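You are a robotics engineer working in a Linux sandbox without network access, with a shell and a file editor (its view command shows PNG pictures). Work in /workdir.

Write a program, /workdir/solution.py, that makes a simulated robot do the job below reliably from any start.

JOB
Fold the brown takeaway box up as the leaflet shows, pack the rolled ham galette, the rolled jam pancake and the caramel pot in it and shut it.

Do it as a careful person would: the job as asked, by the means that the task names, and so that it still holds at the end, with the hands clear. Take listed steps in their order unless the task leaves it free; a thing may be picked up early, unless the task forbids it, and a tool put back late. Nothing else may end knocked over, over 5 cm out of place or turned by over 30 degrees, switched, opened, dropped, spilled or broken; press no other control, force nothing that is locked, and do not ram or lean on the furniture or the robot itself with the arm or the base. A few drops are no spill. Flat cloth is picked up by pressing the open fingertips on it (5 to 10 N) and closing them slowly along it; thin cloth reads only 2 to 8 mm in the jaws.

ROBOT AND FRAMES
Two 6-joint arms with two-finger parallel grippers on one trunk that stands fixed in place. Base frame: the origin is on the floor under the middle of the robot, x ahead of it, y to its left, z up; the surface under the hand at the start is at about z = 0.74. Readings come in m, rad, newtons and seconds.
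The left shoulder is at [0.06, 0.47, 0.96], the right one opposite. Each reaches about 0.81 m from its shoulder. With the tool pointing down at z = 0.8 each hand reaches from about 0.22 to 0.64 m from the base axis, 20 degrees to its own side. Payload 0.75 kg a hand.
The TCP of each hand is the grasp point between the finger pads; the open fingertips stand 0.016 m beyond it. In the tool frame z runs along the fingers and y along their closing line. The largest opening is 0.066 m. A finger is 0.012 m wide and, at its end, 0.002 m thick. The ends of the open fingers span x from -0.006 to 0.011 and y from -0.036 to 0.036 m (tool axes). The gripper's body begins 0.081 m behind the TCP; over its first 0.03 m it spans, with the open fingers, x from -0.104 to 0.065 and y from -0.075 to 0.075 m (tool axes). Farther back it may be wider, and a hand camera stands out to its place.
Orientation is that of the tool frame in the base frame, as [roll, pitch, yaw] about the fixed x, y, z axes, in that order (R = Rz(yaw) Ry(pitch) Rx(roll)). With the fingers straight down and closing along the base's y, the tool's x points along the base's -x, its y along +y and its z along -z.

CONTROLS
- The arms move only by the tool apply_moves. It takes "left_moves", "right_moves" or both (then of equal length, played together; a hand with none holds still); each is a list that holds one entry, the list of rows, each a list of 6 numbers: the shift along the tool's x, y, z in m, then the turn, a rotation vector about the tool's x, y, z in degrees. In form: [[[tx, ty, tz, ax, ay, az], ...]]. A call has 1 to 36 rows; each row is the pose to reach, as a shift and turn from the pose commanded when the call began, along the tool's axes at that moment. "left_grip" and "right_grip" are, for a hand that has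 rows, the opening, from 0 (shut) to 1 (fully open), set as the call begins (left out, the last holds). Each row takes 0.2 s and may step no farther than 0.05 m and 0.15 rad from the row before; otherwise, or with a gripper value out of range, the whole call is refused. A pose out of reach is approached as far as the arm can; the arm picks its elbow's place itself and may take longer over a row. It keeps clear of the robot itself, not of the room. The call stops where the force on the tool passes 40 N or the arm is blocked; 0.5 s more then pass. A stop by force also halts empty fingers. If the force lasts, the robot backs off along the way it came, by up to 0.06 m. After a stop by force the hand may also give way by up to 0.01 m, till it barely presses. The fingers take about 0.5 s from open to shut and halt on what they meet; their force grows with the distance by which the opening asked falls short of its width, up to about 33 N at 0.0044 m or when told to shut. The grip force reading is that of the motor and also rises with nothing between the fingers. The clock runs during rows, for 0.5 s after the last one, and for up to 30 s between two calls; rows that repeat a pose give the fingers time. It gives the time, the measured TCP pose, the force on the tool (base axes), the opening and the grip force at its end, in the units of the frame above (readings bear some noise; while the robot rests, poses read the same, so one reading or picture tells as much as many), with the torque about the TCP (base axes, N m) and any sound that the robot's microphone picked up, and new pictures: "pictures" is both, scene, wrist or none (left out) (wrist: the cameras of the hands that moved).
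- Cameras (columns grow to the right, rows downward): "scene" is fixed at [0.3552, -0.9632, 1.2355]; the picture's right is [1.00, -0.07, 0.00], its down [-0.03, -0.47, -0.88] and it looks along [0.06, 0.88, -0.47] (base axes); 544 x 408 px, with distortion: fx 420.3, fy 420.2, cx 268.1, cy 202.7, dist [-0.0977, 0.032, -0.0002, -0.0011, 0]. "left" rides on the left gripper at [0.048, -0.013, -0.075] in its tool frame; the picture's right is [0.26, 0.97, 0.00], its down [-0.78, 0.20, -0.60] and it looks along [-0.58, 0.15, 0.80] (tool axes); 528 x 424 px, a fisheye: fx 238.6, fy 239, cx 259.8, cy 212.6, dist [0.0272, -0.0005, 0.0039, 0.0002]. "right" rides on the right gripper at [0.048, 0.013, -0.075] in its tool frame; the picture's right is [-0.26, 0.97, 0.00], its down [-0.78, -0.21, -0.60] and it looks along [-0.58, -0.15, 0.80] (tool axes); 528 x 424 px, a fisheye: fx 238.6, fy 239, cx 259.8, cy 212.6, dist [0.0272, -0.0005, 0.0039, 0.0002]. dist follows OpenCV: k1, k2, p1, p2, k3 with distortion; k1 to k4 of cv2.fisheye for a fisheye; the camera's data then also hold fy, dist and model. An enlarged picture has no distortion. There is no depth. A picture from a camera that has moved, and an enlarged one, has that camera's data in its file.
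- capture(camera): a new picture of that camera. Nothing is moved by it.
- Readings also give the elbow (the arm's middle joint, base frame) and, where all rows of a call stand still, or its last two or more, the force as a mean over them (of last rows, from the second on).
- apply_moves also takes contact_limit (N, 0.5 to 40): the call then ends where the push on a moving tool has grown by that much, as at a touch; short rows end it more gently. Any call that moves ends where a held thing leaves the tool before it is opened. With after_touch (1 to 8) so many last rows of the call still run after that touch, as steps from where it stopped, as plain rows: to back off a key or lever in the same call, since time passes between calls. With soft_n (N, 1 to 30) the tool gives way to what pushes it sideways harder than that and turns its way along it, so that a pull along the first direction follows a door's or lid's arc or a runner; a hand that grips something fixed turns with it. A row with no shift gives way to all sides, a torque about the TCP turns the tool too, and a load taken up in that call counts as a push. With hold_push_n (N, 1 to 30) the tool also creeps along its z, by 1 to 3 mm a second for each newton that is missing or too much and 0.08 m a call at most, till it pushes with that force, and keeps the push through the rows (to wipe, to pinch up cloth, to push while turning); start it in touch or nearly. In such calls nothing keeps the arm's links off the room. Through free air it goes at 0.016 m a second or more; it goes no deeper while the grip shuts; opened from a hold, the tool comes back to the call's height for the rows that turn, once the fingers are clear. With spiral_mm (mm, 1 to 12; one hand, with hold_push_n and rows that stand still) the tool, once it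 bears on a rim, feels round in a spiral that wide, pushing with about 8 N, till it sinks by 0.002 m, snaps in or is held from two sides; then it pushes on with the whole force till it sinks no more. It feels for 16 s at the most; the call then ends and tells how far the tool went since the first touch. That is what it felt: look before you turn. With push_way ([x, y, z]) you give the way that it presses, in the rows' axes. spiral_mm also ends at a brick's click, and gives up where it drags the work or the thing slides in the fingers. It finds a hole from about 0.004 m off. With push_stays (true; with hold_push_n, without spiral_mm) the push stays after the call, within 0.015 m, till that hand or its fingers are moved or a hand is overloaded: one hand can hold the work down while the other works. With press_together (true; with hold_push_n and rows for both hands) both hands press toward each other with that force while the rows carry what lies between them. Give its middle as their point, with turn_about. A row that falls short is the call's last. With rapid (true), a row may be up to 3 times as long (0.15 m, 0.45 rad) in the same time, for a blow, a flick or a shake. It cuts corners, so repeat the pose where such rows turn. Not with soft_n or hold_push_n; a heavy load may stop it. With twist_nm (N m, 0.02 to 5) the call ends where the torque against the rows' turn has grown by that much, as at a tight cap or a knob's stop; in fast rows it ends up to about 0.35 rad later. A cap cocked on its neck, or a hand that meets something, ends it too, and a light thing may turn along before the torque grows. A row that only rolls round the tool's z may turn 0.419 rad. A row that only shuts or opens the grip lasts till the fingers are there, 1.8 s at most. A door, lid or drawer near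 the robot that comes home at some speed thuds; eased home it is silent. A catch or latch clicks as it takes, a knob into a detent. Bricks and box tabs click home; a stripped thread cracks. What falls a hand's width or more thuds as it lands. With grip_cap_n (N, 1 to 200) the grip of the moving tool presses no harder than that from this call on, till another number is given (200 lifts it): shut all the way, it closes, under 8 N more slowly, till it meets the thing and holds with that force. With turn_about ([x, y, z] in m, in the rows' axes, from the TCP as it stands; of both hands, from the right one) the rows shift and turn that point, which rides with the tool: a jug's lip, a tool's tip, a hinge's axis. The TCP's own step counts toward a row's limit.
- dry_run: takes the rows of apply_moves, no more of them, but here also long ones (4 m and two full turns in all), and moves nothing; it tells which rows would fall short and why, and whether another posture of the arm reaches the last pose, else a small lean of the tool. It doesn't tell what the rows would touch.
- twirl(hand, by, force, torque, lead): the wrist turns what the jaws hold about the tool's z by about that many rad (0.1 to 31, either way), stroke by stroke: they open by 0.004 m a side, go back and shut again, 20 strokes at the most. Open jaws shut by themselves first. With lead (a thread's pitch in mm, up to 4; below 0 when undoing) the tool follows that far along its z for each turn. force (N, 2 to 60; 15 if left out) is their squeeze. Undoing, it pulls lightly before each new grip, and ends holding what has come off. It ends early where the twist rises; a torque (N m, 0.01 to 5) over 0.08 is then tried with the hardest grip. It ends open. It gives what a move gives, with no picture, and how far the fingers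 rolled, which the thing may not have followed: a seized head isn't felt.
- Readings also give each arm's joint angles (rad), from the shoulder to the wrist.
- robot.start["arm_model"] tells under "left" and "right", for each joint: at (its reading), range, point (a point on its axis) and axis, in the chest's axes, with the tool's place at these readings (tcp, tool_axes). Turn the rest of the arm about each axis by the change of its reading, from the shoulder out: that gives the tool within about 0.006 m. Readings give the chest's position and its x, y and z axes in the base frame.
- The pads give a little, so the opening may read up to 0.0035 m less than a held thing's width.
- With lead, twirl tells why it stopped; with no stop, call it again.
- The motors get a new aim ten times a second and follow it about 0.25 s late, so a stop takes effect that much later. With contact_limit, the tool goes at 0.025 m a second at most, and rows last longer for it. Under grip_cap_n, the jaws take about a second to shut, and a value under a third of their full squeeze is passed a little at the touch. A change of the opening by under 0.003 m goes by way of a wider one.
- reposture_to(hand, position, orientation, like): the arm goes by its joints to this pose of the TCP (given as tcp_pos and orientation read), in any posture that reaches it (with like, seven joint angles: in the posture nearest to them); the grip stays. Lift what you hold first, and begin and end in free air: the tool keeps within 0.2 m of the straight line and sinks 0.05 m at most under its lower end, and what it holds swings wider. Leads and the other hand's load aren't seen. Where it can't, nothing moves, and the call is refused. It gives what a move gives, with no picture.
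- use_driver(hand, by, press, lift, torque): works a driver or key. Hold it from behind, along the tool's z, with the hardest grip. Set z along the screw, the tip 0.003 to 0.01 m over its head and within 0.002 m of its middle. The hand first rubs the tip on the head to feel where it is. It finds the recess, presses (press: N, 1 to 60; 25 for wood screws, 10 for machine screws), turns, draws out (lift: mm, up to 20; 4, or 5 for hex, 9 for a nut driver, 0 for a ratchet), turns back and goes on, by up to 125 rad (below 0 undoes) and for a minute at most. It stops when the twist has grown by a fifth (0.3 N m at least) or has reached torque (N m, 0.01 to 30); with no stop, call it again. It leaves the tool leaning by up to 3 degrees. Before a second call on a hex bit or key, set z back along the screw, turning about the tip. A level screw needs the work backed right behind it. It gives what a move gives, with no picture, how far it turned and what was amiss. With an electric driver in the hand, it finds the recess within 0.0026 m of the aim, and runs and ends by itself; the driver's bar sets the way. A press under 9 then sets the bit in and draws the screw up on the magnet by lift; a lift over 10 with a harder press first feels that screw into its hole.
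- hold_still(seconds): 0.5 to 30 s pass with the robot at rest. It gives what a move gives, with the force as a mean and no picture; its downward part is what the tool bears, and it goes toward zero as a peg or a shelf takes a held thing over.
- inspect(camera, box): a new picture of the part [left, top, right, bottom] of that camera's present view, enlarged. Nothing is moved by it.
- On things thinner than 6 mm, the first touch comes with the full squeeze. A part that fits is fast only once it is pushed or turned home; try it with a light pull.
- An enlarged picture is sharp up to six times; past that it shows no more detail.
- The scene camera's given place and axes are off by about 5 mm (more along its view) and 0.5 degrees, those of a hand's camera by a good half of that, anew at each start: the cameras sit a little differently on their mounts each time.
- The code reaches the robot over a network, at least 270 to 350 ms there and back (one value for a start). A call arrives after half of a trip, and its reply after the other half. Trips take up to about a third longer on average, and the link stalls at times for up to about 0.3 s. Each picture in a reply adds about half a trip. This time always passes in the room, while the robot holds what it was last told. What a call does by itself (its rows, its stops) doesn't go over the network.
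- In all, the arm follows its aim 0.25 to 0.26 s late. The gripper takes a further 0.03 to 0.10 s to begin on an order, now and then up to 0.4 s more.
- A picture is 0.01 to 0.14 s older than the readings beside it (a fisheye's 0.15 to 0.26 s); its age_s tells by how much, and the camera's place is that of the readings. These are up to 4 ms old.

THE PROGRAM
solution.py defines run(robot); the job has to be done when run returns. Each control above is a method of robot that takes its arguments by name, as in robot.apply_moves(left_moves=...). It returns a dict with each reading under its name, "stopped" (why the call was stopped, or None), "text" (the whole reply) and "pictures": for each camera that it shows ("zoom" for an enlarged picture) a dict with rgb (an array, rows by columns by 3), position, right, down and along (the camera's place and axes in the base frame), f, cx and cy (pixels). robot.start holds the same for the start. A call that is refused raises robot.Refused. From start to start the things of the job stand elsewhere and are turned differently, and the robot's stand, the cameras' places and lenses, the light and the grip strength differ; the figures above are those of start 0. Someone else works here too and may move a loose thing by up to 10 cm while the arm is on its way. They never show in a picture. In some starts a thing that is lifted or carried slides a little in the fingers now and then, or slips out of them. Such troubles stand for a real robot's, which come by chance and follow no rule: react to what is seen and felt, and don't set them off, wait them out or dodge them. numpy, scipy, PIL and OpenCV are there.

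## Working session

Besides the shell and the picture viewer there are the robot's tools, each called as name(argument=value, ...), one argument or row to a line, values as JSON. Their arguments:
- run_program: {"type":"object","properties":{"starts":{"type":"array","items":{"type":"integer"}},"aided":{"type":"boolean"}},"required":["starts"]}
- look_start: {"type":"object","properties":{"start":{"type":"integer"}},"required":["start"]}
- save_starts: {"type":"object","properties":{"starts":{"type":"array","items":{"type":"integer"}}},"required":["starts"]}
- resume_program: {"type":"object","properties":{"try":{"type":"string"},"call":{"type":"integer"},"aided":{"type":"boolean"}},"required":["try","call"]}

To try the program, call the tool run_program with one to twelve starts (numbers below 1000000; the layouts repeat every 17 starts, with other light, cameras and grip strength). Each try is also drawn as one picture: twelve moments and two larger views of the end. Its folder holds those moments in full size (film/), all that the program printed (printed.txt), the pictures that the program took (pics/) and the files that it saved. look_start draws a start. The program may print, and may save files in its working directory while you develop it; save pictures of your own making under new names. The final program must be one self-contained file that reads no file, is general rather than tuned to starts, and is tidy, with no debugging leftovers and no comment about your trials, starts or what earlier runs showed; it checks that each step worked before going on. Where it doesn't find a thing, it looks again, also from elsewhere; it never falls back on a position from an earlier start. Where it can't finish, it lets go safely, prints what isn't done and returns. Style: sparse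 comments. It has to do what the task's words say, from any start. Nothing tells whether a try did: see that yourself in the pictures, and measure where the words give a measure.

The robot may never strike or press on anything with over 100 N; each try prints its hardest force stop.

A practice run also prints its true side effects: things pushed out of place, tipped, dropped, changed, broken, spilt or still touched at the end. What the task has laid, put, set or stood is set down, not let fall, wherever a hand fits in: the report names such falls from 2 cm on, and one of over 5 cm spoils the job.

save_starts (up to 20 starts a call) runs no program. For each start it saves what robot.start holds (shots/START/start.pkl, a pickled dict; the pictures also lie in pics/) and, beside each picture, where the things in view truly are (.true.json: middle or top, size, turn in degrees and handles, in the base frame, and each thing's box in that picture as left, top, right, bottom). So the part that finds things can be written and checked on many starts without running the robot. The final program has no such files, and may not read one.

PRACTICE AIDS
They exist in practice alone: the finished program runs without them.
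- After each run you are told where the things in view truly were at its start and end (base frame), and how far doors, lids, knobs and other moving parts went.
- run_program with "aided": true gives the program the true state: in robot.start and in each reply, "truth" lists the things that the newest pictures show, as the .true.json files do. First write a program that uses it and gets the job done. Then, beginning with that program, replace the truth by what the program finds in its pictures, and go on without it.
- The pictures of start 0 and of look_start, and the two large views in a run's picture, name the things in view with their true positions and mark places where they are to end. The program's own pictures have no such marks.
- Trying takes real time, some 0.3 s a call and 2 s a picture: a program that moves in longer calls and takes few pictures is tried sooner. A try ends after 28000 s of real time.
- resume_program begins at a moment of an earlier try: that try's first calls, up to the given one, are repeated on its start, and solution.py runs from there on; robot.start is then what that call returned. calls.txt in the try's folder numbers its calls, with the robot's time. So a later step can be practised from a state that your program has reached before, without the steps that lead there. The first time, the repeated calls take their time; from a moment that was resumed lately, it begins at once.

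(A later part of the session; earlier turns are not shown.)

```bash
cd /workdir && cat watch.py job.py
```

```text
def tool(jaws, lean_u=0.0, lean_v=0.0):
    """Fingers down and closing along the bearing `jaws`; the wrist leans toward +u and +v (degrees)."""
    upright = frame(-UP, rz(rad(jaws))[:, 0])
    a, b = ry(rad(lean_u)), rx(-rad(lean_v))
    return (a @ b if abs(upright[0, 1]) > 0.7 else b @ a) @ upright


def finger(R, toward, width=OPENING):
    """The fingertip that lies on the given side, in the tool frame."""
    return TIP + [0, np.sign(R[:, 1] @ toward) * width / 2, 0]


def turned(point, axis, centre, degrees):
    return np.add(centre, rot(axis * rad(degrees)) @ np.subtract(point, centre))


def along_chain(start, way, lengths, angles):
    """End point and outward normal of panels that hinge one on the other."""
    p, total = np.array(start, float), 0.0
    for length, angle in zip(lengths, angles):
        total += rad(angle)
        p = p + length * (way * np.cos(total) + UP * np.sin(total))
    return p, way * np.sin(total) - UP * np.cos(total)


# Jaw bearing, leans (degrees), shift and height (mm) of the left and the right hand for each calibration picture.
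POSTURES = [
    ((90, 10, 0, -30, 0, 210), (90, 10, 0, -30, 0, 210)),
    ((150, 0, 0, -10, 20, 190), (90, 0, 35, -50, -80, 110)),
    ((110, -15, 30, -50, -20, 110), (60, -15, 0, -40, -30, 130)),
    ((90, 10, 62, -50, -30, 120), (90, 10, -55, -50, 20, 120)),
    ((45, 15, 20, -30, 0, 140), (135, -15, -20, -30, 0, 140)),
    ((0, 0, 38, 20, -40, 90), (180, 0, -28, 0, 20, 90)),
    ((0, -25, 5, 20, 20, 130), (180, 30, 0, -40, -20, 100)),
    ((0, 10, -15, -30, 110, 170), (180, -30, 0, 30, -20, 100)),
    ((-50, 0, 10, 0, 40, 150), (225, 0, -10, 10, -20, 140)),
    ((-90, -20, 20, 50, 20, 160), (270, 0, -45, 30, 0, 110)),
]


class Watcher(Hands):
    """Keeps track of the box."""

    def __init__(self, robot):
        super().__init__(robot)
        self.shape = np.zeros(5 + len(PANELS))

    @property
    def box(self):
        return self.shape[FLAT]

    @box.setter
    def box(self, place):
        self.shape[FLAT] = place

    def at(self, uvz, R, point=TIP, push=(0, 0, 0)):
        """The tool pose that puts a point of the tool at a place of the box frame (mm)."""
        B = rz(self.box[2])
        return np.array([*self.box[:2], TABLE]) + B @ uvz / 1000 - B @ R @ point, B @ R, B @ np.array(push, float)

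    def rise(self, hand, height, **args):
        arm = self.arms[hand]
        p, R = arm.pose(arm.aim)
        self.move({hand: (p + UP * max(TABLE + height / 1000 - arm.tip(arm.aim)[2], 0), R)}, **args)

    def look(self, hand):
        picture = self.call("capture", camera=hand)["pictures"]
        return View(dict(self.reply, pictures=picture), hand, self.arms)

    def calibration_views(self):
        views, places = [], {"left": (0.36, 0.12), "right": (0.36, -0.22)}
        for postures in POSTURES:
            goals = {}
            for h, posture in zip(HANDS, postures):
                R = tool(*posture[:3])
                goals[h] = np.add([*places[h], TABLE], np.divide(posture[3:], 1000)) - R @ TIP, R
            reply = self.swing(goals, grip=dict.fromkeys(HANDS, OPENING), wait=1, pictures="wrist")
            views += [View(reply, h, self.arms) for h in HANDS]
            if len(views) == 2:
                self.shape[:6] = 0.39, -0.15, TABLE, 0, 0, 0
                self.shape = search(views, self.shape, 0.18, 0.21, 72)
                x, y = np.clip(self.box[:2], [0.34, -0.13], [0.39, -0.05])
                places = {"left": (x, y + 0.17), "right": (x, y - 0.16)}
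        return views

    def survey(self):
        """Finds the flat blank and calibrates both arms on it."""
        sigma = np.append(np.repeat([0.03, 0.1], 3), np.zeros(len(PANELS) - 1))
        for _ in range(3):
            views = self.calibration_views()
            for again in (False, True):
                guesses = [self.shape if again else search([view], self.shape, 0.06, 0.06, 12) for view in views]
                pairs = [(view, Fit([view], guess, sigma)) for view, guess in zip(views, guesses)]
                pairs = [(view, fit) for view, fit in pairs if fit.share > 0.75 and fit.hit.sum() > 45]
                if len(pairs) < 8:
                    break
                self.shape, misfit = calibrate(self.arms, *zip(*pairs))
                print("D", self.box, misfit.round(1), [f.hit.sum() for _, f in pairs])
                for view in views:
                    view.p, view.R = view.place()
                agree = [view.arm.hand for (view, _), m in zip(pairs, misfit) if m < 4]
                if again and min(map(agree.count, HANDS)) >= 6:
                    return views
        raise Failed("the flat box was not found")

    def rough_fit(self, views, shape, unsure):
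        """Slides and bends the shape, one number at a time, to where it covers most card."""
        def score(s):
            points = box_points(s)
            return sum(view.overlap(points) for view in views) - 3 * np.abs(s - self.shape)[6:].sum()

        unit_step = np.eye(len(shape))
        bends = [(SLOT[name], np.arange(0, 121, 8) - shape[SLOT[name]]) for name in unsure]
        slides = [(0, np.arange(-3, 4) * 0.005), (1, np.arange(-3, 4) * 0.005), (5, np.arange(-3, 4) * 0.035)]
        sways = [(i, np.arange(-3, 4) * 4) for i in range(6, len(shape)) if shape[i] > 10]
        for i, steps in bends + slides + sways + slides:
            shape = max((shape + step * unit_step[i] for step in steps), key=score)
        return shape

    def locate(self, *hands, bent=None):
        """Measures the box anew; `bent` gives the expected angles of the panels that were just worked on."""
        bent = bent or {}
        for name, angle in bent.items():
            self.shape[SLOT[name]] = angle
        views = [self.look(h) for h in hands]
        sigma = np.append([0.01, 0.01, 0.0007, 0.003, 0.003, 0.05], np.where(self.shape[6:] > 5, 8, 0.7))
        fit = Fit(views, self.rough_fit(views, self.shape, bent), sigma)
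        if fit.share < 0.7:
            fit = Fit(views, self.rough_fit(views, search(views, self.shape, 0.12, 0.12, 30), bent), sigma)
        self.shape = fit.shape
        self.shape[2:5] = TABLE, 0, 0
        return fit

    def angle(self, name):
        return self.shape[SLOT[name]]

    def stand_by(self, *hands):
        """Takes the hands up and back to where their cameras overlook the box."""
        high = self.angle("back") + self.angle("lid") > 10
        goals = {"left": self.at((0, 170, 130), tool(0, 0, 12)),
                 "right": self.at((0, -200, 230) if high else (0, -170, 130), tool(180, 0, -10))}
        for h in hands:
            self.rise(h, 75)
        self.swing({h: goals[h] for h in hands}, grip=dict.fromkeys(hands, OPENING), grip_cap_n=200, wait=1)

    def let_go(self, hand, width):
        self.move({hand: self.arms[hand].pose(self.arms[hand].aim)}, grip={hand: width}, wait=1)
        self.rise(hand, 75)


class Job(Packer):
    def set_up(self):
        mosaic = self.find_food(self.survey())
        self.table = KDTree(mosaic.xy[mosaic.bare()])
        room = box_points(self.shape)[..., 0].max()
        self.stations = {1: (0.355, -0.125, 0), -1: (np.clip(room - 0.112, 0.403, 0.43), -0.125, rad(-7))}

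    def make_room(self):
        self.swing({"right": (np.array([0.33, -0.33, TABLE + 0.17]), tool(180, 0, -10))})
        stops = [self.box, self.stations[1], (0.4, -0.125, 0), self.box, self.stations[1], self.stations[-1]]
        card = card_points(0 * self.shape)
        swept = [card @ rz(p[2]).T + p for a, b in zip(stops, stops[1:]) for p in np.linspace(a, b, 8)]
        lane = np.mgrid[0.268:0.32:0.01, 0:0.21:0.01, 0:1].reshape(3, -1).T
        self.clear_table(KDTree(np.vstack([*swept, lane])[:, :2]))
        self.rise("left", 130)
        self.swing({"left": (np.array([0.36, 0.07, TABLE + 0.16]), tool(0, 0, 12))})

    def sides(self):
        arm = self.arms["right"]
        if arm.room(arm.solve(*self.at((126, -104, 0), tool(180, 5))[:2])) < 0.1:
            self.pinch_ear(-1)
            self.drag("right", (0.4, -0.125, 0))
            self.let_go("right", 0.052)
        self.pinch_ear(1)
        self.drag("right", self.stations[1])
        self.locate("left", "right")
        for s in (1, -1):
            if s < 0:
                self.pinch_ear(s)
            self.start_side(s)
            self.stand_by("left", "right")
            self.locate("left", "right", bent={("side", s): 25})
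            self.press_floor("left", 0, 40, tool(20, -15, 40))
            self.fold_side(s)
            self.stand_by("left", "right")
            self.locate("left", "right", bent={("side", s): 70})
            self.take_side("right", s, 0, tool(180, 0, -28))
            self.drag("right", self.stations[-1] if s > 0 else (0.365, -0.125, 0))
            if s > 0:
                self.let_go("right", 0.04)

    def front_ears(self):
        self.locate("left")
        for s, end in ((1, 140), (-1, 152)):
            self.fold_ear("left", s, 1, tool(0, 0, 38), end)
        self.stand_by("left")
        self.locate("left", bent={("ear", 1, 1): 75, ("ear", -1, 1): 80})

    def front_wall(self):
        self.raise_front()
        self.drag("right", (0.365, -0.07, 0))
        self.move({"right": self.at((-94, 0, 4), tool(180, 4, -28), push=-10 * UP)})
        self.stand_by("left")
        self.locate("left", bent={"front": 41})

    def inner_wall(self):
        self.roll_front()
        self.stand_by("left")
        self.let_go("right", 0.03)
        self.stand_by("right")
        self.shape[[SLOT[n] for n in ("front", "rim", "inner", ("side", 1), ("side", -1), ("ear", 1, 1), ("ear", -1, 1))]] = 90
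        self.locate("left", "right")
        self.swing({"left": self.at((0, 260, 130), tool(0, 0, 20))})
        self.seat_front()
        self.stand_by("left", "right")
        self.locate("left", "right")

    def hold_at(self, place):
        self.drag("left", place)
        self.move({"left": (*self.arms["left"].pose(self.arms["left"].aim), -13 * UP)})
        self.locate("left", "right")

    def back_ears(self):
        self.take_front()
        self.hold_at((0.365, -0.03, 0))
        for s in (1, -1):
            self.fold_ear("right", s, -1, tool(180, 0, -25), 160)
        self.stand_by("right")
        self.locate("left", "right", bent={("ear", 1, -1): 85, ("ear", -1, -1): 85})

    def back_wall(self):
        self.raise_back()
        self.shape[SLOT["back"]] = 35
        self.stand_by("right")
        self.locate("left", "right", bent={"back": 35})

    def wing(self, s):
        self.hold_at((0.365, -0.03, 0) if s > 0 else (0.385, -0.03, 0.1))
        self.fold_wing(s)
        self.rise("right", 200)
        self.stand_by("right")
        self.locate("left", "right", bent={"back": 25, ("wing", s): 94})

    def tuck(self):
        self.hold_at((0.365, -0.03, 0))
        self.fold_tuck()
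        self.stand_by("right")
        self.let_go("left", 0.03)
        self.stand_by("left")
        self.locate("left", "right", bent={"back": 15, "lid": 15, "tuck": 53})

    def close(self):
        self.stand_by("left")
        self.locate("left", "right")
        self.take_front()
        self.hold_at((0.365, -0.03, 0))
        self.shut()
        self.shape[[SLOT[n] for n in ("back", "lid", "tuck", ("wing", 1), ("wing", -1))]] = 90
        self.stand_by("left", "right")
        self.locate("left", "right")

    def stages(self):
        return [("room", self.make_room), ("sides", self.sides), ("front ears", self.front_ears), ("front wall", self.front_wall),
                ("inner wall", self.inner_wall), ("back ears", self.back_ears), ("back wall", self.back_wall),
                ("far wing", lambda: self.wing(1)), ("near wing", lambda: self.wing(-1)), ("tuck", self.tuck),
                *[(name, lambda name=name: self.pack(name)) for name in FOODS], ("close", self.close)]
```

```bash
cd /workdir && cat dev.py exp.py mk.sh o.sh z.sh
```

```text
import pickle, copy, os, re, time, traceback
np.set_printoptions(precision=4,suppress=True,linewidth=170,legacy='1.25')
SHORT={'front wall':'F','wall top':'T','inner wall':'I','right side':'Sn','left side':'Sp','right front ear':'EFn','left front ear':'EFp','back wall':'B','right back ear':'EBn','left back ear':'EBp','lid':'L','right lid wing':'Wn','left lid wing':'Wp','lid flap':'K'}
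KEY={'F':'front','T':'rim','I':'inner','B':'back','L':'lid','K':'tuck','Sn':('side',-1),'Sp':('side',1),'Wn':('wing',-1),'Wp':('wing',1),'EFn':('ear',-1,1),'EFp':('ear',1,1),'EBn':('ear',-1,-1),'EBp':('ear',1,-1)}
FOODN={'rolled ham galette':'galette','rolled jam pancake':'pancake','caramel pot':'pot'}
def angles(r):
    return {SHORT[x['name'][19:]]:round(x['now']) for x in r.get('truth') or [] if x['name'][19:] in SHORT}
def foods(r):
    return {FOODN[x['name']]:(*x['centre'],x['yaw'],x['tilt']) for x in r.get('truth') or [] if x['name'] in FOODN}
def true_box(r):
    T={x['name'][19:]:x for x in r.get('truth') or [] if x['name'].startswith('brown')}
    ref={'':(0,0),'front wall':(0,84),'right side':(-94,0),'left side':(94,0),'back wall':(0,-84)}
    ks=[k for k in ref if k in T]
    if len(ks)<2: return None
    A=np.array([complex(*ref[k]) for k in ks])*1e-3;B=np.array([complex(*T[k]['pivot' if k else 'centre'][:2]) for k in ks])
    a=np.angle(((B-B.mean())*np.conj(A-A.mean())).sum()); c=B.mean()-A.mean()*np.exp(1j*a)
    return np.array([c.real,c.imag,a])
def where(): return '/'.join([f.name for f in traceback.extract_stack() if f.name not in('move','swing','play','run','<module>','settle','where','send','call','go','look','dry','main','rise','locate','mark','seq','<lambda>','<listcomp>')][-2:])
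class Dev(Job):
    def __init__(s,robot):
        super().__init__(robot); s.tbox=true_box(robot.start); s.n=0; s.ang=angles(robot.start); s.tfood=foods(robot.start); s.shown={}
        s.log=[(0,'start',{},robot.start,None,None)]; s.scene=robot.start.get('pictures',{}).get('scene')
    def state(s): return None if DRY else copy.deepcopy(({h:a.__dict__ for h,a in s.arms.items()},{k:v for k,v in s.__dict__.items() if k not in('robot','arms','log','reply','scene','views')}))
    def call(s,name,**k):
        r=super().call(name,**k); s.n+=1
        b=true_box(r)
        if b is not None: s.tbox=b
        s.ang.update(angles(r)); s.tfood.update(foods(r))
        s.log.append((s.n,name,k,{a:b for a,b in r.items() if a!='pictures' or name!='inspect'},s.state(),where()))
        for l in r['text'].split('\n'):
            if 'out of reach' in l or not re.match(r'(left|right|chest|time|[0-9.]+ times|$|taken|[Aa] new|[Nn]ew pic)',l): print('   >>',s.n,where(),l[:150])
        return r
    def play(s,rows,**k):
        n=max(map(len,rows.values())); g=k.get('grip') or {}; m={}
        for i in range(n):
            Q={h:rows[h][min(i,len(rows[h])-1)][0] if h in rows else a.aim for h,a in s.arms.items()}
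            Bs={h:a.balls(Q[h],max(a.width,g.get(h,0))) for h,a in s.arms.items()}
            A,B=Bs.values(); c={'arms':(np.linalg.norm(A[:,None,:3]-B[:,:3],axis=2)-A[:,None,3]-B[:,3]).min()}
            for h in rows:
                A=Bs[h]; c[h[0]+'table']=(A[42:,2]-A[42:,3]).min()-0.743
                c[h[0]+'plat']=(np.hypot(np.maximum(A[:,0]-0.18,0),np.maximum(np.abs(A[:,2]-0.80)-0.03,0))-A[:,3]).min()
                c[h[0]+'room']=s.arms[h].room(Q[h])/4
            m={k_:min(v,m.get(k_,9)) for k_,v in c.items()}
        bad={k_:int(v*1e3) for k_,v in m.items() if v<0.012}
        if bad: print('  !!',s.n+1,where(),bad)
        if DRY and min(v for k_,v in m.items() if 'room' in k_)<0:
            for h in rows: print('     q',h,min((q for q,_ in rows[h]),key=s.arms[h].room).round(2)); s.arms[h].room=lambda q:1
            r=super().play(rows,**k)
            for h in rows: del s.arms[h].room
            return r
        return super().play(rows,**k)
    def resume(s,d,n):
        L=pickle.load(open(f'/workdir/runs/{d}/log.pkl','rb')); e=[x for x in L if x[0]==n][-1]
        [s.arms[h].__dict__.update(e[4][0][h]) for h in HANDS]; s.__dict__.update(e[4][1]); s.log=[L[0]]; s.scene=L[0][3]['pictures']['scene']
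        if DRY: s.robot.r={k:v for k,v in e[3].items() if k!='truth'}
        if e[3].get('stopped'): [a.resync(e[3]) for a in s.arms.values()]
    def mark(s,tag,h=None,pt=TIP,at=(0,0,60),rad=0.17):
        if MARK is True or any(m in where() for m in MARK): s.zoom(at,rad,tag=(tag,s.reply[h+'_gripper_width']) if h else tag,h=h,pt=pt)
    def point(s,tag=''):
        s.log.append((s.n,'point',{},{k:v for k,v in s.reply.items() if k!='pictures'},s.state(),tag)); print('@%d t%.0f'%(s.n,s.reply['time']),tag)
    def save(s): pickle.dump(s.log,open('log.pkl','wb'))
    def tip(s,h,pt=TIP):
        p,R=s.arms[h].pose(); return np.round(rz(s.tbox[2]).T@(p+R@pt-[*s.tbox[:2],0.74])*1e3,1)
    def changed(s):
        o={k:v for k,v in s.ang.items() if abs(v-s.shown.get(k,0))>2}; s.shown.update(o); return ' '.join('%s%d'%kv for kv in o.items())
    def zoom(s,uvz=(0,0,30),rad=0.2,tag='',h=None,pt=TIP):
        if DRY: return
        c=s.scene; d=s.at(uvz,np.eye(3),np.zeros(3))[0]-c['position']; z=d@c['along']
        u=d@c['right']/z*c['f']+c['cx']; v=d@c['down']/z*c['f']+c['cy']; k=rad/z*c['f']
        r=s.call('inspect',camera='scene',box=[int(max(0,u-k)),int(max(0,v-k*.75)),int(min(544,u+k)),int(min(408,v+k*.75))])
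        im=r['pictures']['zoom']['rgb'][:,:,::-1].copy(); cv2.putText(im,str(tag),(3,35),0,0.6,(0,255,0),2); cv2.imwrite('z%03d.png'%s.n,im)
        print('#%d'%s.n,tag,s.changed(),'box',np.round(s.tbox*[1e3,1e3,57.3],1),*((s.tip(h,pt),s.reply[h+'_ft_force']) if h else ()))
    def survey(s):
        v=s.calibration_views() if DRY else super().survey()
        s.gauge()
        for x in v if not DRY else (): x.p,x.R=x.place()
        return v
    def locate(s,*hands,bent=None):
        if DRY:
            for k,a in (bent or {}).items(): s.shape[SLOT[k]]=a
            return
        before=s.shape.copy(); f=super().locate(*hands,bent=bent)
        s.log.append((s.n,'locate',dict(hands=hands,bent=bent,before=before,tbox=s.tbox,ang=dict(s.ang)),{k:v for k,v in s.reply.items() if k!='pictures'},s.state(),where()))
        e=rz(-s.tbox[2])@(s.box-s.tbox)*[1e3,1e3,57.3]; off={k:round(s.shape[SLOT[KEY[k]]]) for k,a in s.ang.items() if abs(s.shape[SLOT[KEY[k]]]-a)>8}
        print('L%d'%s.n,where().split('/')[-1],s.changed(),'box %d %d %.1f'%tuple(s.tbox*[1e3,1e3,57.3]),'err %.1f %.1f %.1f'%tuple(e),'%d %.2f'%(f.hit.sum(),f.share),off or '')
        if HELP:
            if np.abs(e*[1,1,2]).max()>2: s.box=s.tbox
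            for k in off: s.shape[SLOT[KEY[k]]]=s.ang[k]
        return f
    def find_food(s,views=()):
        if not DRY: return super().find_food(views)
        s.food={k:np.array([f[0],f[1],rad(f[3])]) for k,f in s.tfood.items()}
        class M:
            xy=np.moveaxis(np.mgrid[0.25:0.8:CELL,-0.3:0.56:CELL],0,-1)
            def bare(): return M.xy[...,1]<s.tbox[1]+0.49
        return M
    def look_again(s,name,*hands):
        if DRY: return True
        r=super().look_again(name,*hands); t=s.tfood[name]; e=s.food[name]-[t[0],t[1],rad(t[3])]
        print('F%d'%s.n,name,'true',np.round(np.array(t)*[1e3,1e3,1e3,1,1]).astype(int),'uv',np.round(rz(-s.tbox[2])[:2,:2]@(t[:2]-s.tbox[:2])*1e3),'err %d %d %d'%(e[0]*1e3,e[1]*1e3,np.degrees(wrap(e[2],np.pi))*(name!='pot')),r); return r
    def carry(s,name,turn,hold,end,height,tilt):
        print('D carry',name,np.round(s.food[name]*[1e3,1e3,57.3]),'->',np.round(end*[1e3,1e3,57.3]),'lean %d off %d'%(np.degrees(np.arccos(-hold[1][2,2])),(hold[0]+hold[1]@TIP)[0]*1e3),'cpu %d'%time.process_time())
        super().carry(name,turn,hold,end,height,tilt)
    def rake(s,name):
        print('D rake',name); super().rake(name)
        if DRY:
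            p=s.food[name]; home=(s.arms['left'].shoulder-[*p[:2],0])@rz(p[2]); s.food[name]=p+rz(p[2])@V*np.sign(home[1])*0.012+UP*0.5*np.sign(home[0]*home[1])
    def gauge(s):
        """moves the calibrated frame onto the true one"""
        if DRY: return
        T=rz(s.tbox[2]-s.box[2]); a,b=np.array([*s.box[:2],0]),np.array([*s.tbox[:2],0]); print('gauge',np.round((s.tbox-s.box)*[1e3,1e3,57.3],1))
        for arm in s.arms.values():
            arm.cal[15:]=T@(arm.shoulder+arm.cal[15:]-a)+b-arm.shoulder; arm.cal[12:15]=log(T@rot(arm.cal[12:15]))
        s.box=s.tbox
MARK=();HELP=True
DRY=bool(os.environ.get('DRY'))
class Fake:
    def __init__(s,n):
        import json
        s.start=pickle.load(open(f'/workdir/shots/{n}/start.pkl','rb')); s.r=dict(s.start)
        s.start['truth']=sum((json.load(open(f'/workdir/shots/{n}/pics/000_{c}.true.json'))['things'] for c in('scene','left','right')),[])
    def __getattr__(s,name):
        def f(**k):
            s.r=dict(s.r,stopped=None,text='time'); s.r['time']+=1+0.2*max(len(k.get(h+'_moves',[[]])[0]) for h in HANDS)
            for h,a in s.b.arms.items():
                p,R=a.chain(a.aim)[:2]; s.r[h+'_tcp_pos']=p; s.r[h+'_orientation']=Rotation.from_matrix(R).as_euler('xyz'); s.r[h+'_gripper_width']=0.045 if k.get('grip_cap_n')==12 else a.width; s.r[h+'_ft_force']=s.r[h+'_ft_torque']=[0,0,0]
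            return s.r
        return f
def seq(b,first='',last=''):
    if not first: b.set_up(); b.point('set up')
    on=not first
    for name,f in b.stages():
        on|=name==first
        if on: f(); b.point(name)
        if name==last: break
def dry():
    global search,View
    View=lambda *a: None
    for n in eval(os.environ['DRY']):
        print('D start',n); r=Fake(n); r.b=b=Dev(r)
        search=lambda *a: np.r_[b.tbox[:2],TABLE,0,0,b.tbox[2],np.zeros(14)]
        go(b); print('D time',round(r.r['time']))
def run(robot):
    b=Dev(robot)
    import contextlib
    with open('out.txt','w') as f, contextlib.redirect_stdout(f):
        try: go(b)
        except Exception as e: print('EXC',b.n,repr(e),[f.name+':'+f.line[:60] for f in traceback.extract_tb(e.__traceback__) if f.name not in('run','move','play','call','_answer','go','send')])
        finally: b.save()
MARK=True
def go(b):
    b.resume('054_start12',133); b.roll_front()
cd /workdir; cat core.py sight.py watch.py steps.py food.py job.py dev.py exp.py > solution.py; DRY="${1:-[12]}" python3 -c "import solution; solution.dry()" 2>&1 | grep -E '!!|   q |Error|Failed|solution.py", line |^D ' | cut -c1-200
for d in /workdir/runs/$1*; do echo $d; grep -v '!!\|^D \[' $d/out.txt | sed "s/'//g; s/  */ /g; s/\. / /g" | cut -c1-200 | tail -${2:-500}; done
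cd /workdir/runs/$1*; python3 /workdir/mont.py /tmp/m.png ${3:-4} ${4:-0.6} $(ls z*.png | tail -${2:-12})
```

```bash
cd /workdir && cat sight.py
```

```text
U, V = np.eye(3)[:2]
TABLE = 0.74
rad = np.radians


def blank():
    """Parent, hinge distance, direction and outline of each panel of the flat box (mm; v points to its front)."""
    def whole(*half):
        return list(half) + [(-u, v) for u, v in half[::-1]]

    panels = {
        "floor": (None, 0, V, whole((94, -84), (94, 84))),
        "front": ("floor", 84, V, whole((95.5, 84), (95.5, 137.3))),
        "rim": ("front", 137.3, V, whole((91, 137.3), (91, 144))),
        "inner": ("rim", 144, V, whole((91, 144), (88, 195), (70, 195), (68.5, 198), (35.5, 198), (34, 195))),
        "back": ("floor", 84, -V, whole((94, -84), (94, -136.9))),
        "lid": ("back", 136.9, -V, whole((90, -136.9), (90, -294))),
        "tuck": ("lid", 294, -V, whole((84, -294), (73, -338))),
    }
    ear = [(97, 80.7), (144.5, 80.7), (144.5, 121), (135, 140), (97, 140)]
    wing = [(89.4, -140), (97, -143), (108, -150), (118, -161), (127, -175), (134, -190), (134, -269), (89.4, -287)]
    for s in (1, -1):
        panels["side", s] = "floor", 94, s * U, np.multiply([(94, -80.7), (147, -80.7), (147, 80.7), (94, 80.7)], (s, 1))
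        panels["wing", s] = "lid", 89.4, s * U, np.multiply(wing, (s, 1))
        for e in (1, -1):
            panels["ear", s, e] = ("side", s), 80.7, e * V, np.multiply(ear, (s, e))
    return panels


def border(corners, step=5.0):
    """Points along an outline, on the card's lower and upper face, and which of them lie clear of its corners."""
    corners = np.array(corners, float)
    points, clear = [], []
    for a, b in zip(corners, np.roll(corners, -1, 0)):
        n = max(round(np.linalg.norm(b - a) / step), 1)
        points += list(np.linspace(a, b, n, endpoint=False))
        clear += [i > 0 for i in range(n)]
    return np.array([[(u, v, 0), (u, v, 3)] for u, v in points]) / 1000, np.array(clear)


PANELS = blank()
BORDERS = {name: border(panel[3]) for name, panel in PANELS.items()}
# The shape of the box is a vector: position (3), rotation vector (3), then the angle of each hinge in degrees.
SLOT = {name: 5 + i for i, name in enumerate(PANELS)}
OWNER = np.concatenate([[SLOT[name]] * len(b[0]) for name, b in BORDERS.items()])
STRAIGHT = np.concatenate([b[1] for b in BORDERS.values()])
FLAT = [0, 1, 5]
PLATFORM = border([(178, -620), (178, 620), (-100, 620), (-100, -620)], 25)[0][:, 0]


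def panel_frames(shape):
    frames = {"floor": (rot(shape[3:6]), shape[:3])}
    for name, (parent, hinge, way, _) in list(PANELS.items())[1:]:
        R, p = frames[parent]
        turn = rot(np.array([way[1], -way[0], 0]) * rad(shape[SLOT[name]]))
        pivot = (hinge * way + 1.5 * UP) / 1000
        frames[name] = R @ turn, p + R @ (pivot - turn @ pivot)
    return frames


def box_points(shape):
    return np.concatenate([BORDERS[name][0] @ R.T + p for name, (R, p) in panel_frames(shape).items()])


def sample(image, uv):
    flat = np.resize(uv.astype(np.float32), (uv.size // 2048 + 1, 1024, 2))
    values = cv2.remap(image, flat, None, cv2.INTER_LINEAR)
    return values.reshape(-1, *image.shape[2:])[:uv.size // 2].reshape(uv.shape[:-1] + image.shape[2:])


class View:
    """A picture of a hand camera, with the part of it that the robot itself leaves free."""

    def __init__(self, reply, hand, arms):
        self.lens = picture = reply["pictures"][hand]
        self.arm, self.q = arms[hand], arms[hand].q
        p, R = read_pose(reply, hand)
        self.mount = R.T @ (picture["position"] - p), R.T @ frame(picture["along"], np.array(picture["down"]))
        self.p, self.R = self.place()
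        self.rgb = cv2.GaussianBlur(picture["rgb"].astype(np.float32), (0, 0), 0.8)
        rows, columns = np.indices(self.rgb.shape[:2])
        free = (np.hypot(columns - picture["cx"], rows - picture["cy"]) < 1.05 * picture["f"]).astype(np.uint8)
        for h, arm in arms.items():
            for ball in arm.balls(arm.q, reply[h + "_gripper_width"])[:2 * len(FINGER) if h == hand else None]:
                self.cover(free, ball[:3], ball[3] + (0.004 if h == hand else 0.008))
        for height in np.linspace(0.768, 0.832, 9):
            cv2.fillPoly(free, [self.pixels(PLATFORM + height * UP).astype(np.int32)], 0)
        self.free = free.astype(np.float32)
        if self.arm.grey is None:
            self.arm.grey = self.table_colour()
        self.rgb *= self.arm.grey.mean() / self.arm.grey
        self.warmth = self.rgb[..., 0] - self.rgb[..., 2]
        self.card = np.clip((self.warmth - 20 - 0.12 * self.rgb[..., 2]) / 12, -1, 1) * self.free

    def place(self, cal=None):
        cal = self.arm.cal if cal is None else cal
        p, R = self.arm.pose(self.q, cal)
        return p + R @ (self.mount[0] + cal[9:12]), R @ self.mount[1] @ rot(cal[6:9])

    def pixels(self, points):
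        P, lens = (points - self.p) @ self.R, self.lens
        r = np.hypot(P[..., 0], P[..., 1]) + 1e-12
        angle = np.arctan2(r, P[..., 2])
        gain = angle * np.polyval([*lens["dist"][::-1], 1], np.minimum(angle, 1.2) ** 2) / r
        return P[..., :2] * gain[..., None] * [lens["f"], lens["fy"]] + [lens["cx"], lens["cy"]]

    def table_colour(self):
        uv = self.pixels(np.mgrid[0.26:0.54:0.01, -0.4:0.3:0.01, 0:1].reshape(3, -1).T + TABLE * UP)
        seen = sample(self.rgb, uv)[sample(self.free, uv) > 0.9]
        brown = (seen[:, 0] - seen[:, 2]) / (seen.sum(1) + 1)
        return np.median(seen[np.abs(brown - np.percentile(brown, 12)) < 0.015], 0)

    def cover(self, mask, centre, radius):
        ring = np.exp(1j * np.linspace(0, 2 * np.pi, 12, endpoint=False))
        across = frame(centre - self.p, self.R[:, 1] + 0.1)[:, :2]
        rim = self.pixels(centre + radius * np.column_stack([ring.real, ring.imag]) @ across.T)
        if (centre - self.p) @ self.R[:, 2] > -radius:
            cv2.fillPoly(mask, [rim.astype(np.int32)], 0)

    def silhouette(self, uv):
        mask = np.zeros(self.free.shape, np.uint8)
        for panel in np.split((uv * 16).astype(np.int32), np.flatnonzero(np.diff(OWNER)) + 1):
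            for face in (0, 1):
                cv2.fillPoly(mask, [np.ascontiguousarray(panel[:, face])], 1, shift=4)
        return mask

    def overlap(self, points):
        mask = self.silhouette(self.pixels(points))
        return cv2.mean(self.card, mask)[0] * cv2.countNonZero(mask)

    def edges(self, points, reach):
        """For the points on the box's silhouette: their index, outward normal, and the card's edge found along it."""
        uv = self.pixels(points)
        mask = cv2.morphologyEx(self.silhouette(uv), cv2.MORPH_CLOSE, np.ones((7, 7), np.uint8)).astype(np.float32)
        i = np.tile(np.flatnonzero(STRAIGHT), 2)
        normal = (uv[i] - uv[i - 1]).mean(1)[:, ::-1] * np.repeat([[1, -1], [-1, 1]], len(i) // 2, 0)
        length = np.linalg.norm(normal, axis=1)
        normal /= length[:, None] + 1e-9
        face = (((uv[i, 1] - uv[i, 0]) * normal).sum(1) > 0).astype(int)
        line = lambda steps: uv[i, face][:, None] + np.reshape(steps, (-1, np.shape(steps)[-1], 1)) * normal[:, None]
        keep = (sample(mask, line([2, 4, 6])).max(1) < 0.3) & (sample(self.free, line([-3, 3])).min(1) > 0.9)
        keep &= length > 1
        i, face, normal = i[keep], face[keep], normal[keep]
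        steps = np.arange(-reach - 1.5, reach + 1.6, 0.5)
        drop = sample(self.warmth, line(steps - 1)) - sample(self.warmth, line(steps + 1))
        likely = sample(self.warmth, line(steps - 3)) > np.maximum(2 * sample(self.warmth, line(steps + 3.5)), 18)
        likely &= (drop > 4) & (drop >= np.roll(drop, 1, 1)) & (drop >= np.roll(drop, -1, 1))
        k = (drop * likely / (1 + (steps / reach) ** 2))[:, 1:-1].argmax(1) + 1
        a, b, c = (drop[np.arange(len(k)), k + j] for j in (-1, 0, 1))
        found = likely[np.arange(len(k)), k]
        offset = steps[k] + 0.25 * np.clip((a - c) / (a - 2 * b + c - 1e-6), -1, 1)
        return (i, face), normal, line(offset[:, None])[:, 0], found


class Fit:
    """Bends a guess of the box's shape, known to within `sigma`, to the edges in the views."""

    def __init__(self, views, guess, sigma, reaches=(20, 14, 9, 6, 4, 3)):
        self.shape = guess.copy()
        loose = np.flatnonzero(sigma)
        nudges = np.diag(sigma)[loose]
        for reach in reaches:
            matches = [view.edges(box_points(self.shape), reach) for view in views]
            found = np.concatenate([m[3] for m in matches])

            def misses(shape):
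                points = box_points(shape)
                return np.concatenate([((view.pixels(points[index]) - edge) * normal).sum(1)
                                       for view, (index, normal, edge, _) in zip(views, matches)])

            miss = misses(self.shape)
            J = np.column_stack([(misses(self.shape + 1e-3 * n) - miss) * 1e3 for n in nudges])
            for _ in range(4):
                weight = found / (1 + (3 * miss / reach) ** 2) ** 2 / reach
                H = J.T @ (J * weight[:, None]) + np.eye(len(loose))
                pull = J.T @ (weight * miss) + (self.shape - guess)[loose] / sigma[loose]
                self.shape = self.shape - np.linalg.solve(H, pull) @ nudges
                miss = misses(self.shape)
        self.covariance = nudges.T @ np.linalg.inv(H) @ nudges
        self.doubt = np.sqrt(np.diag(self.covariance))
        self.owner = np.concatenate([OWNER[m[0][0]] for m in matches])
        self.hit = found & (np.abs(miss) < 1.5)
        self.share = self.hit.sum() / max(len(self.hit), 40)


def card_points(shape):
    """Points spread over the panels."""
    grid = np.mgrid[-140:141:14.0, -332:200:14].reshape(2, -1).T
    return np.array([R[:, :2] @ g / 1000 + p for name, (R, p) in panel_frames(shape).items() for g in grid
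                     if cv2.pointPolygonTest(np.float32(PANELS[name][3]), g, False) > 0])


def search(views, guess, dx, dy, turn):
    """The place within these bounds of the guess where the box covers most card and least lies round it."""
    inside = card_points(np.append(np.zeros(6), guess[6:]))
    grid = np.mgrid[-0.2:0.2:0.016, -0.4:0.26:0.016, 0:1].reshape(3, -1).T
    gap = np.linalg.norm(grid[:, None, :2] - inside[:, :2], axis=2).min(1)
    points = np.vstack([inside, grid[(gap > 0.018) & (gap < 0.042)]])
    signs = np.where(np.arange(len(points)) < len(inside), 1, -1)
    shifts = np.mgrid[-dx:dx + 1e-6:0.015, -dy:dy + 1e-6:0.015, 0:1].reshape(3, -1).T + guess[:3]
    best = []
    for yaw in guess[5] + rad(np.arange(-turn, turn + 1, 6)):
        placed = shifts[:, None] + points @ rz(yaw).T
        score = sum(sample(view.card, view.pixels(placed)) @ signs for view in views)
        best.append((score.max(), *shifts[score.argmax()], 0, 0, yaw))
    return np.append(max(best)[1:], guess[6:])


def calibrate(arms, views, fits):
    """Solves both arms' calibration from the poses of the flat blank; gives its shape and each view's misfit."""
    spread = np.tile(np.repeat([0.1, 0.1, 0.006, 0.003, 0.03, 0.02], 3), 2)
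    weights = []
    for view, fit in zip(views, fits):
        wobble = np.diag(np.repeat([0.0005, 0.003], 3))
        wobble[:3, 3:] = 0.003 * np.cross(np.eye(3), fit.shape[:3] - view.p).T
        weights.append(np.linalg.cholesky(np.linalg.inv(0.4 * fit.covariance[:6, :6] + wobble @ wobble.T)).T)

    def misfits(x):
        rows = []
        for view, fit, W in zip(views, fits, weights):
            p, R = view.place(x[3:].reshape(2, -1)[HANDS.index(view.arm.hand)])
            M = view.R @ R.T
            rows.append(W @ (np.append(view.p + M @ ([*x[:2], TABLE] - p), log(M @ rz(x[2]))) - fit.shape[:6]))
        return np.array(rows)

    x = np.concatenate([np.median([fit.shape[FLAT] for fit in fits], 0), *(arms[h].cal for h in HANDS)])
    x = least_squares(lambda x: np.append(misfits(x), x[3:] / spread), x, loss="soft_l1", ftol=1e-4, x_scale="jac").x
    for h, cal in zip(HANDS, x[3:].reshape(2, -1)):
        arms[h].cal = cal
    return np.append([*x[:2], TABLE, 0, 0, x[2]], np.zeros(len(PANELS) - 1)), np.linalg.norm(misfits(x), axis=1)


# half length, half width and height (m)
FOODS = {"galette": (0.064, 0.0215, 0.024), "pancake": (0.064, 0.0215, 0.024), "pot": (0.025, 0.025, 0.018)}
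CELL = 0.002


class Mosaic:
    """The table as seen from above, blended from several views."""

    def __init__(self, views, shape, low, high):
        self.xy = np.moveaxis(np.mgrid[low[0]:high[0]:CELL, low[1]:high[1]:CELL], 0, -1)
        self.views = [(view, view.silhouette(view.pixels(box_points(shape)))) for view in views]

    def blend(self, height):
        """Red, green and blue at this height, how much of it is the box, and whether it was seen."""
        points = np.dstack([self.xy, np.full(self.xy.shape[:2], TABLE + height)])
        total = 0
        for view, box in self.views:
            layers = sample(np.dstack([view.rgb, box]), view.pixels(points))
            steep = (view.p[2] - TABLE) / np.linalg.norm(points - view.p, axis=2)
            weight = sample(view.free, view.pixels(points)) ** 4 * steep ** 6 * (steep > 0.4) * (1.01 - layers[..., 3])
            total = total + np.dstack([layers, np.ones_like(weight)]) * weight[..., None]
        return *np.moveaxis(total[..., :4] / (total[..., 4:] + 1e-12), -1, 0), total[..., 4] > 1e-6

    def bare(self):
        red, green, blue, box, seen = self.blend(0)
        return seen & ((np.abs(red - blue) + np.abs(red + blue - 2 * green) < 25) | (box > 0.1))

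    def best(self, score):
        return self.xy[score >= score.max() - 0.01].mean(0), score.max()

    def roll(self, name):
        """A roll is told by its paper band, red for the galette and purple for the pancake."""
        red, green, blue, box, seen = self.blend(0.013)
        warmth = (red - blue) * (1 if name == "galette" else -1)
        band = np.clip(np.minimum((red + blue - 2 * green - 40) / 20, warmth / 10), -1, 1) * seen
        band = cv2.morphologyEx(band, cv2.MORPH_CLOSE, np.ones((7, 7)))
        dough = np.clip((red - blue - 25) / 15, -1, 1) * seen * (1 - box) + 0.6 * box
        offsets = np.moveaxis(np.mgrid[-35:36, -35:36], 0, -1) * CELL
        found = []
        for yaw in rad(np.arange(0, 180, 3)):
            along, across = np.moveaxis(np.abs(offsets @ rz(yaw)[:2, :2]), -1, 0)
            middle, whole = (np.clip(np.minimum(half - along, 0.021 - across) / 0.006 + 0.5, 0, 1) for half in (0.028, 0.064))
            paper = cv2.filter2D(band, -1, middle)
            score = (paper + cv2.filter2D(dough, -1, whole - middle)) / whole.sum()
            xy, top = self.best(np.where(paper > 0.5 * middle.sum(), score, -1))
            found.append((top, *xy, yaw))
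        return np.array(max(found)[1:]) if max(found)[0] > 0.5 else None

    def pot(self):
        """The pot is a white ring round an orange lid."""
        red, _, blue, _, seen = self.blend(0.019)

        def ring(image, radius):
            shifts = radius / CELL * np.exp(1j * rad(np.arange(0, 360, 20)))
            return np.array([cv2.warpAffine(image, np.array([[1, 0, s.real], [0, 1, s.imag]]), image.shape[::-1]) for s in shifts])

        white = np.clip((ring(blue, 0.0235) - ring(blue, 0.032)) / 60, -1, 1) * ring(seen * 1.0, 0.033)
        orange = np.clip((ring(red - blue, 0.016) - ring(red - blue, 0.025)) / 60, -1, 1) * ring(seen * 1.0, 0.026)
        xy, top = self.best((np.percentile(white, 30, 0) + np.percentile(orange, 30, 0) + white.mean(0) + orange.mean(0)) / 4)
        return np.append(xy, 0.0) if top > 0.55 else None

    def find(self, name):
        return self.pot() if name == "pot" else self.roll(name)
```

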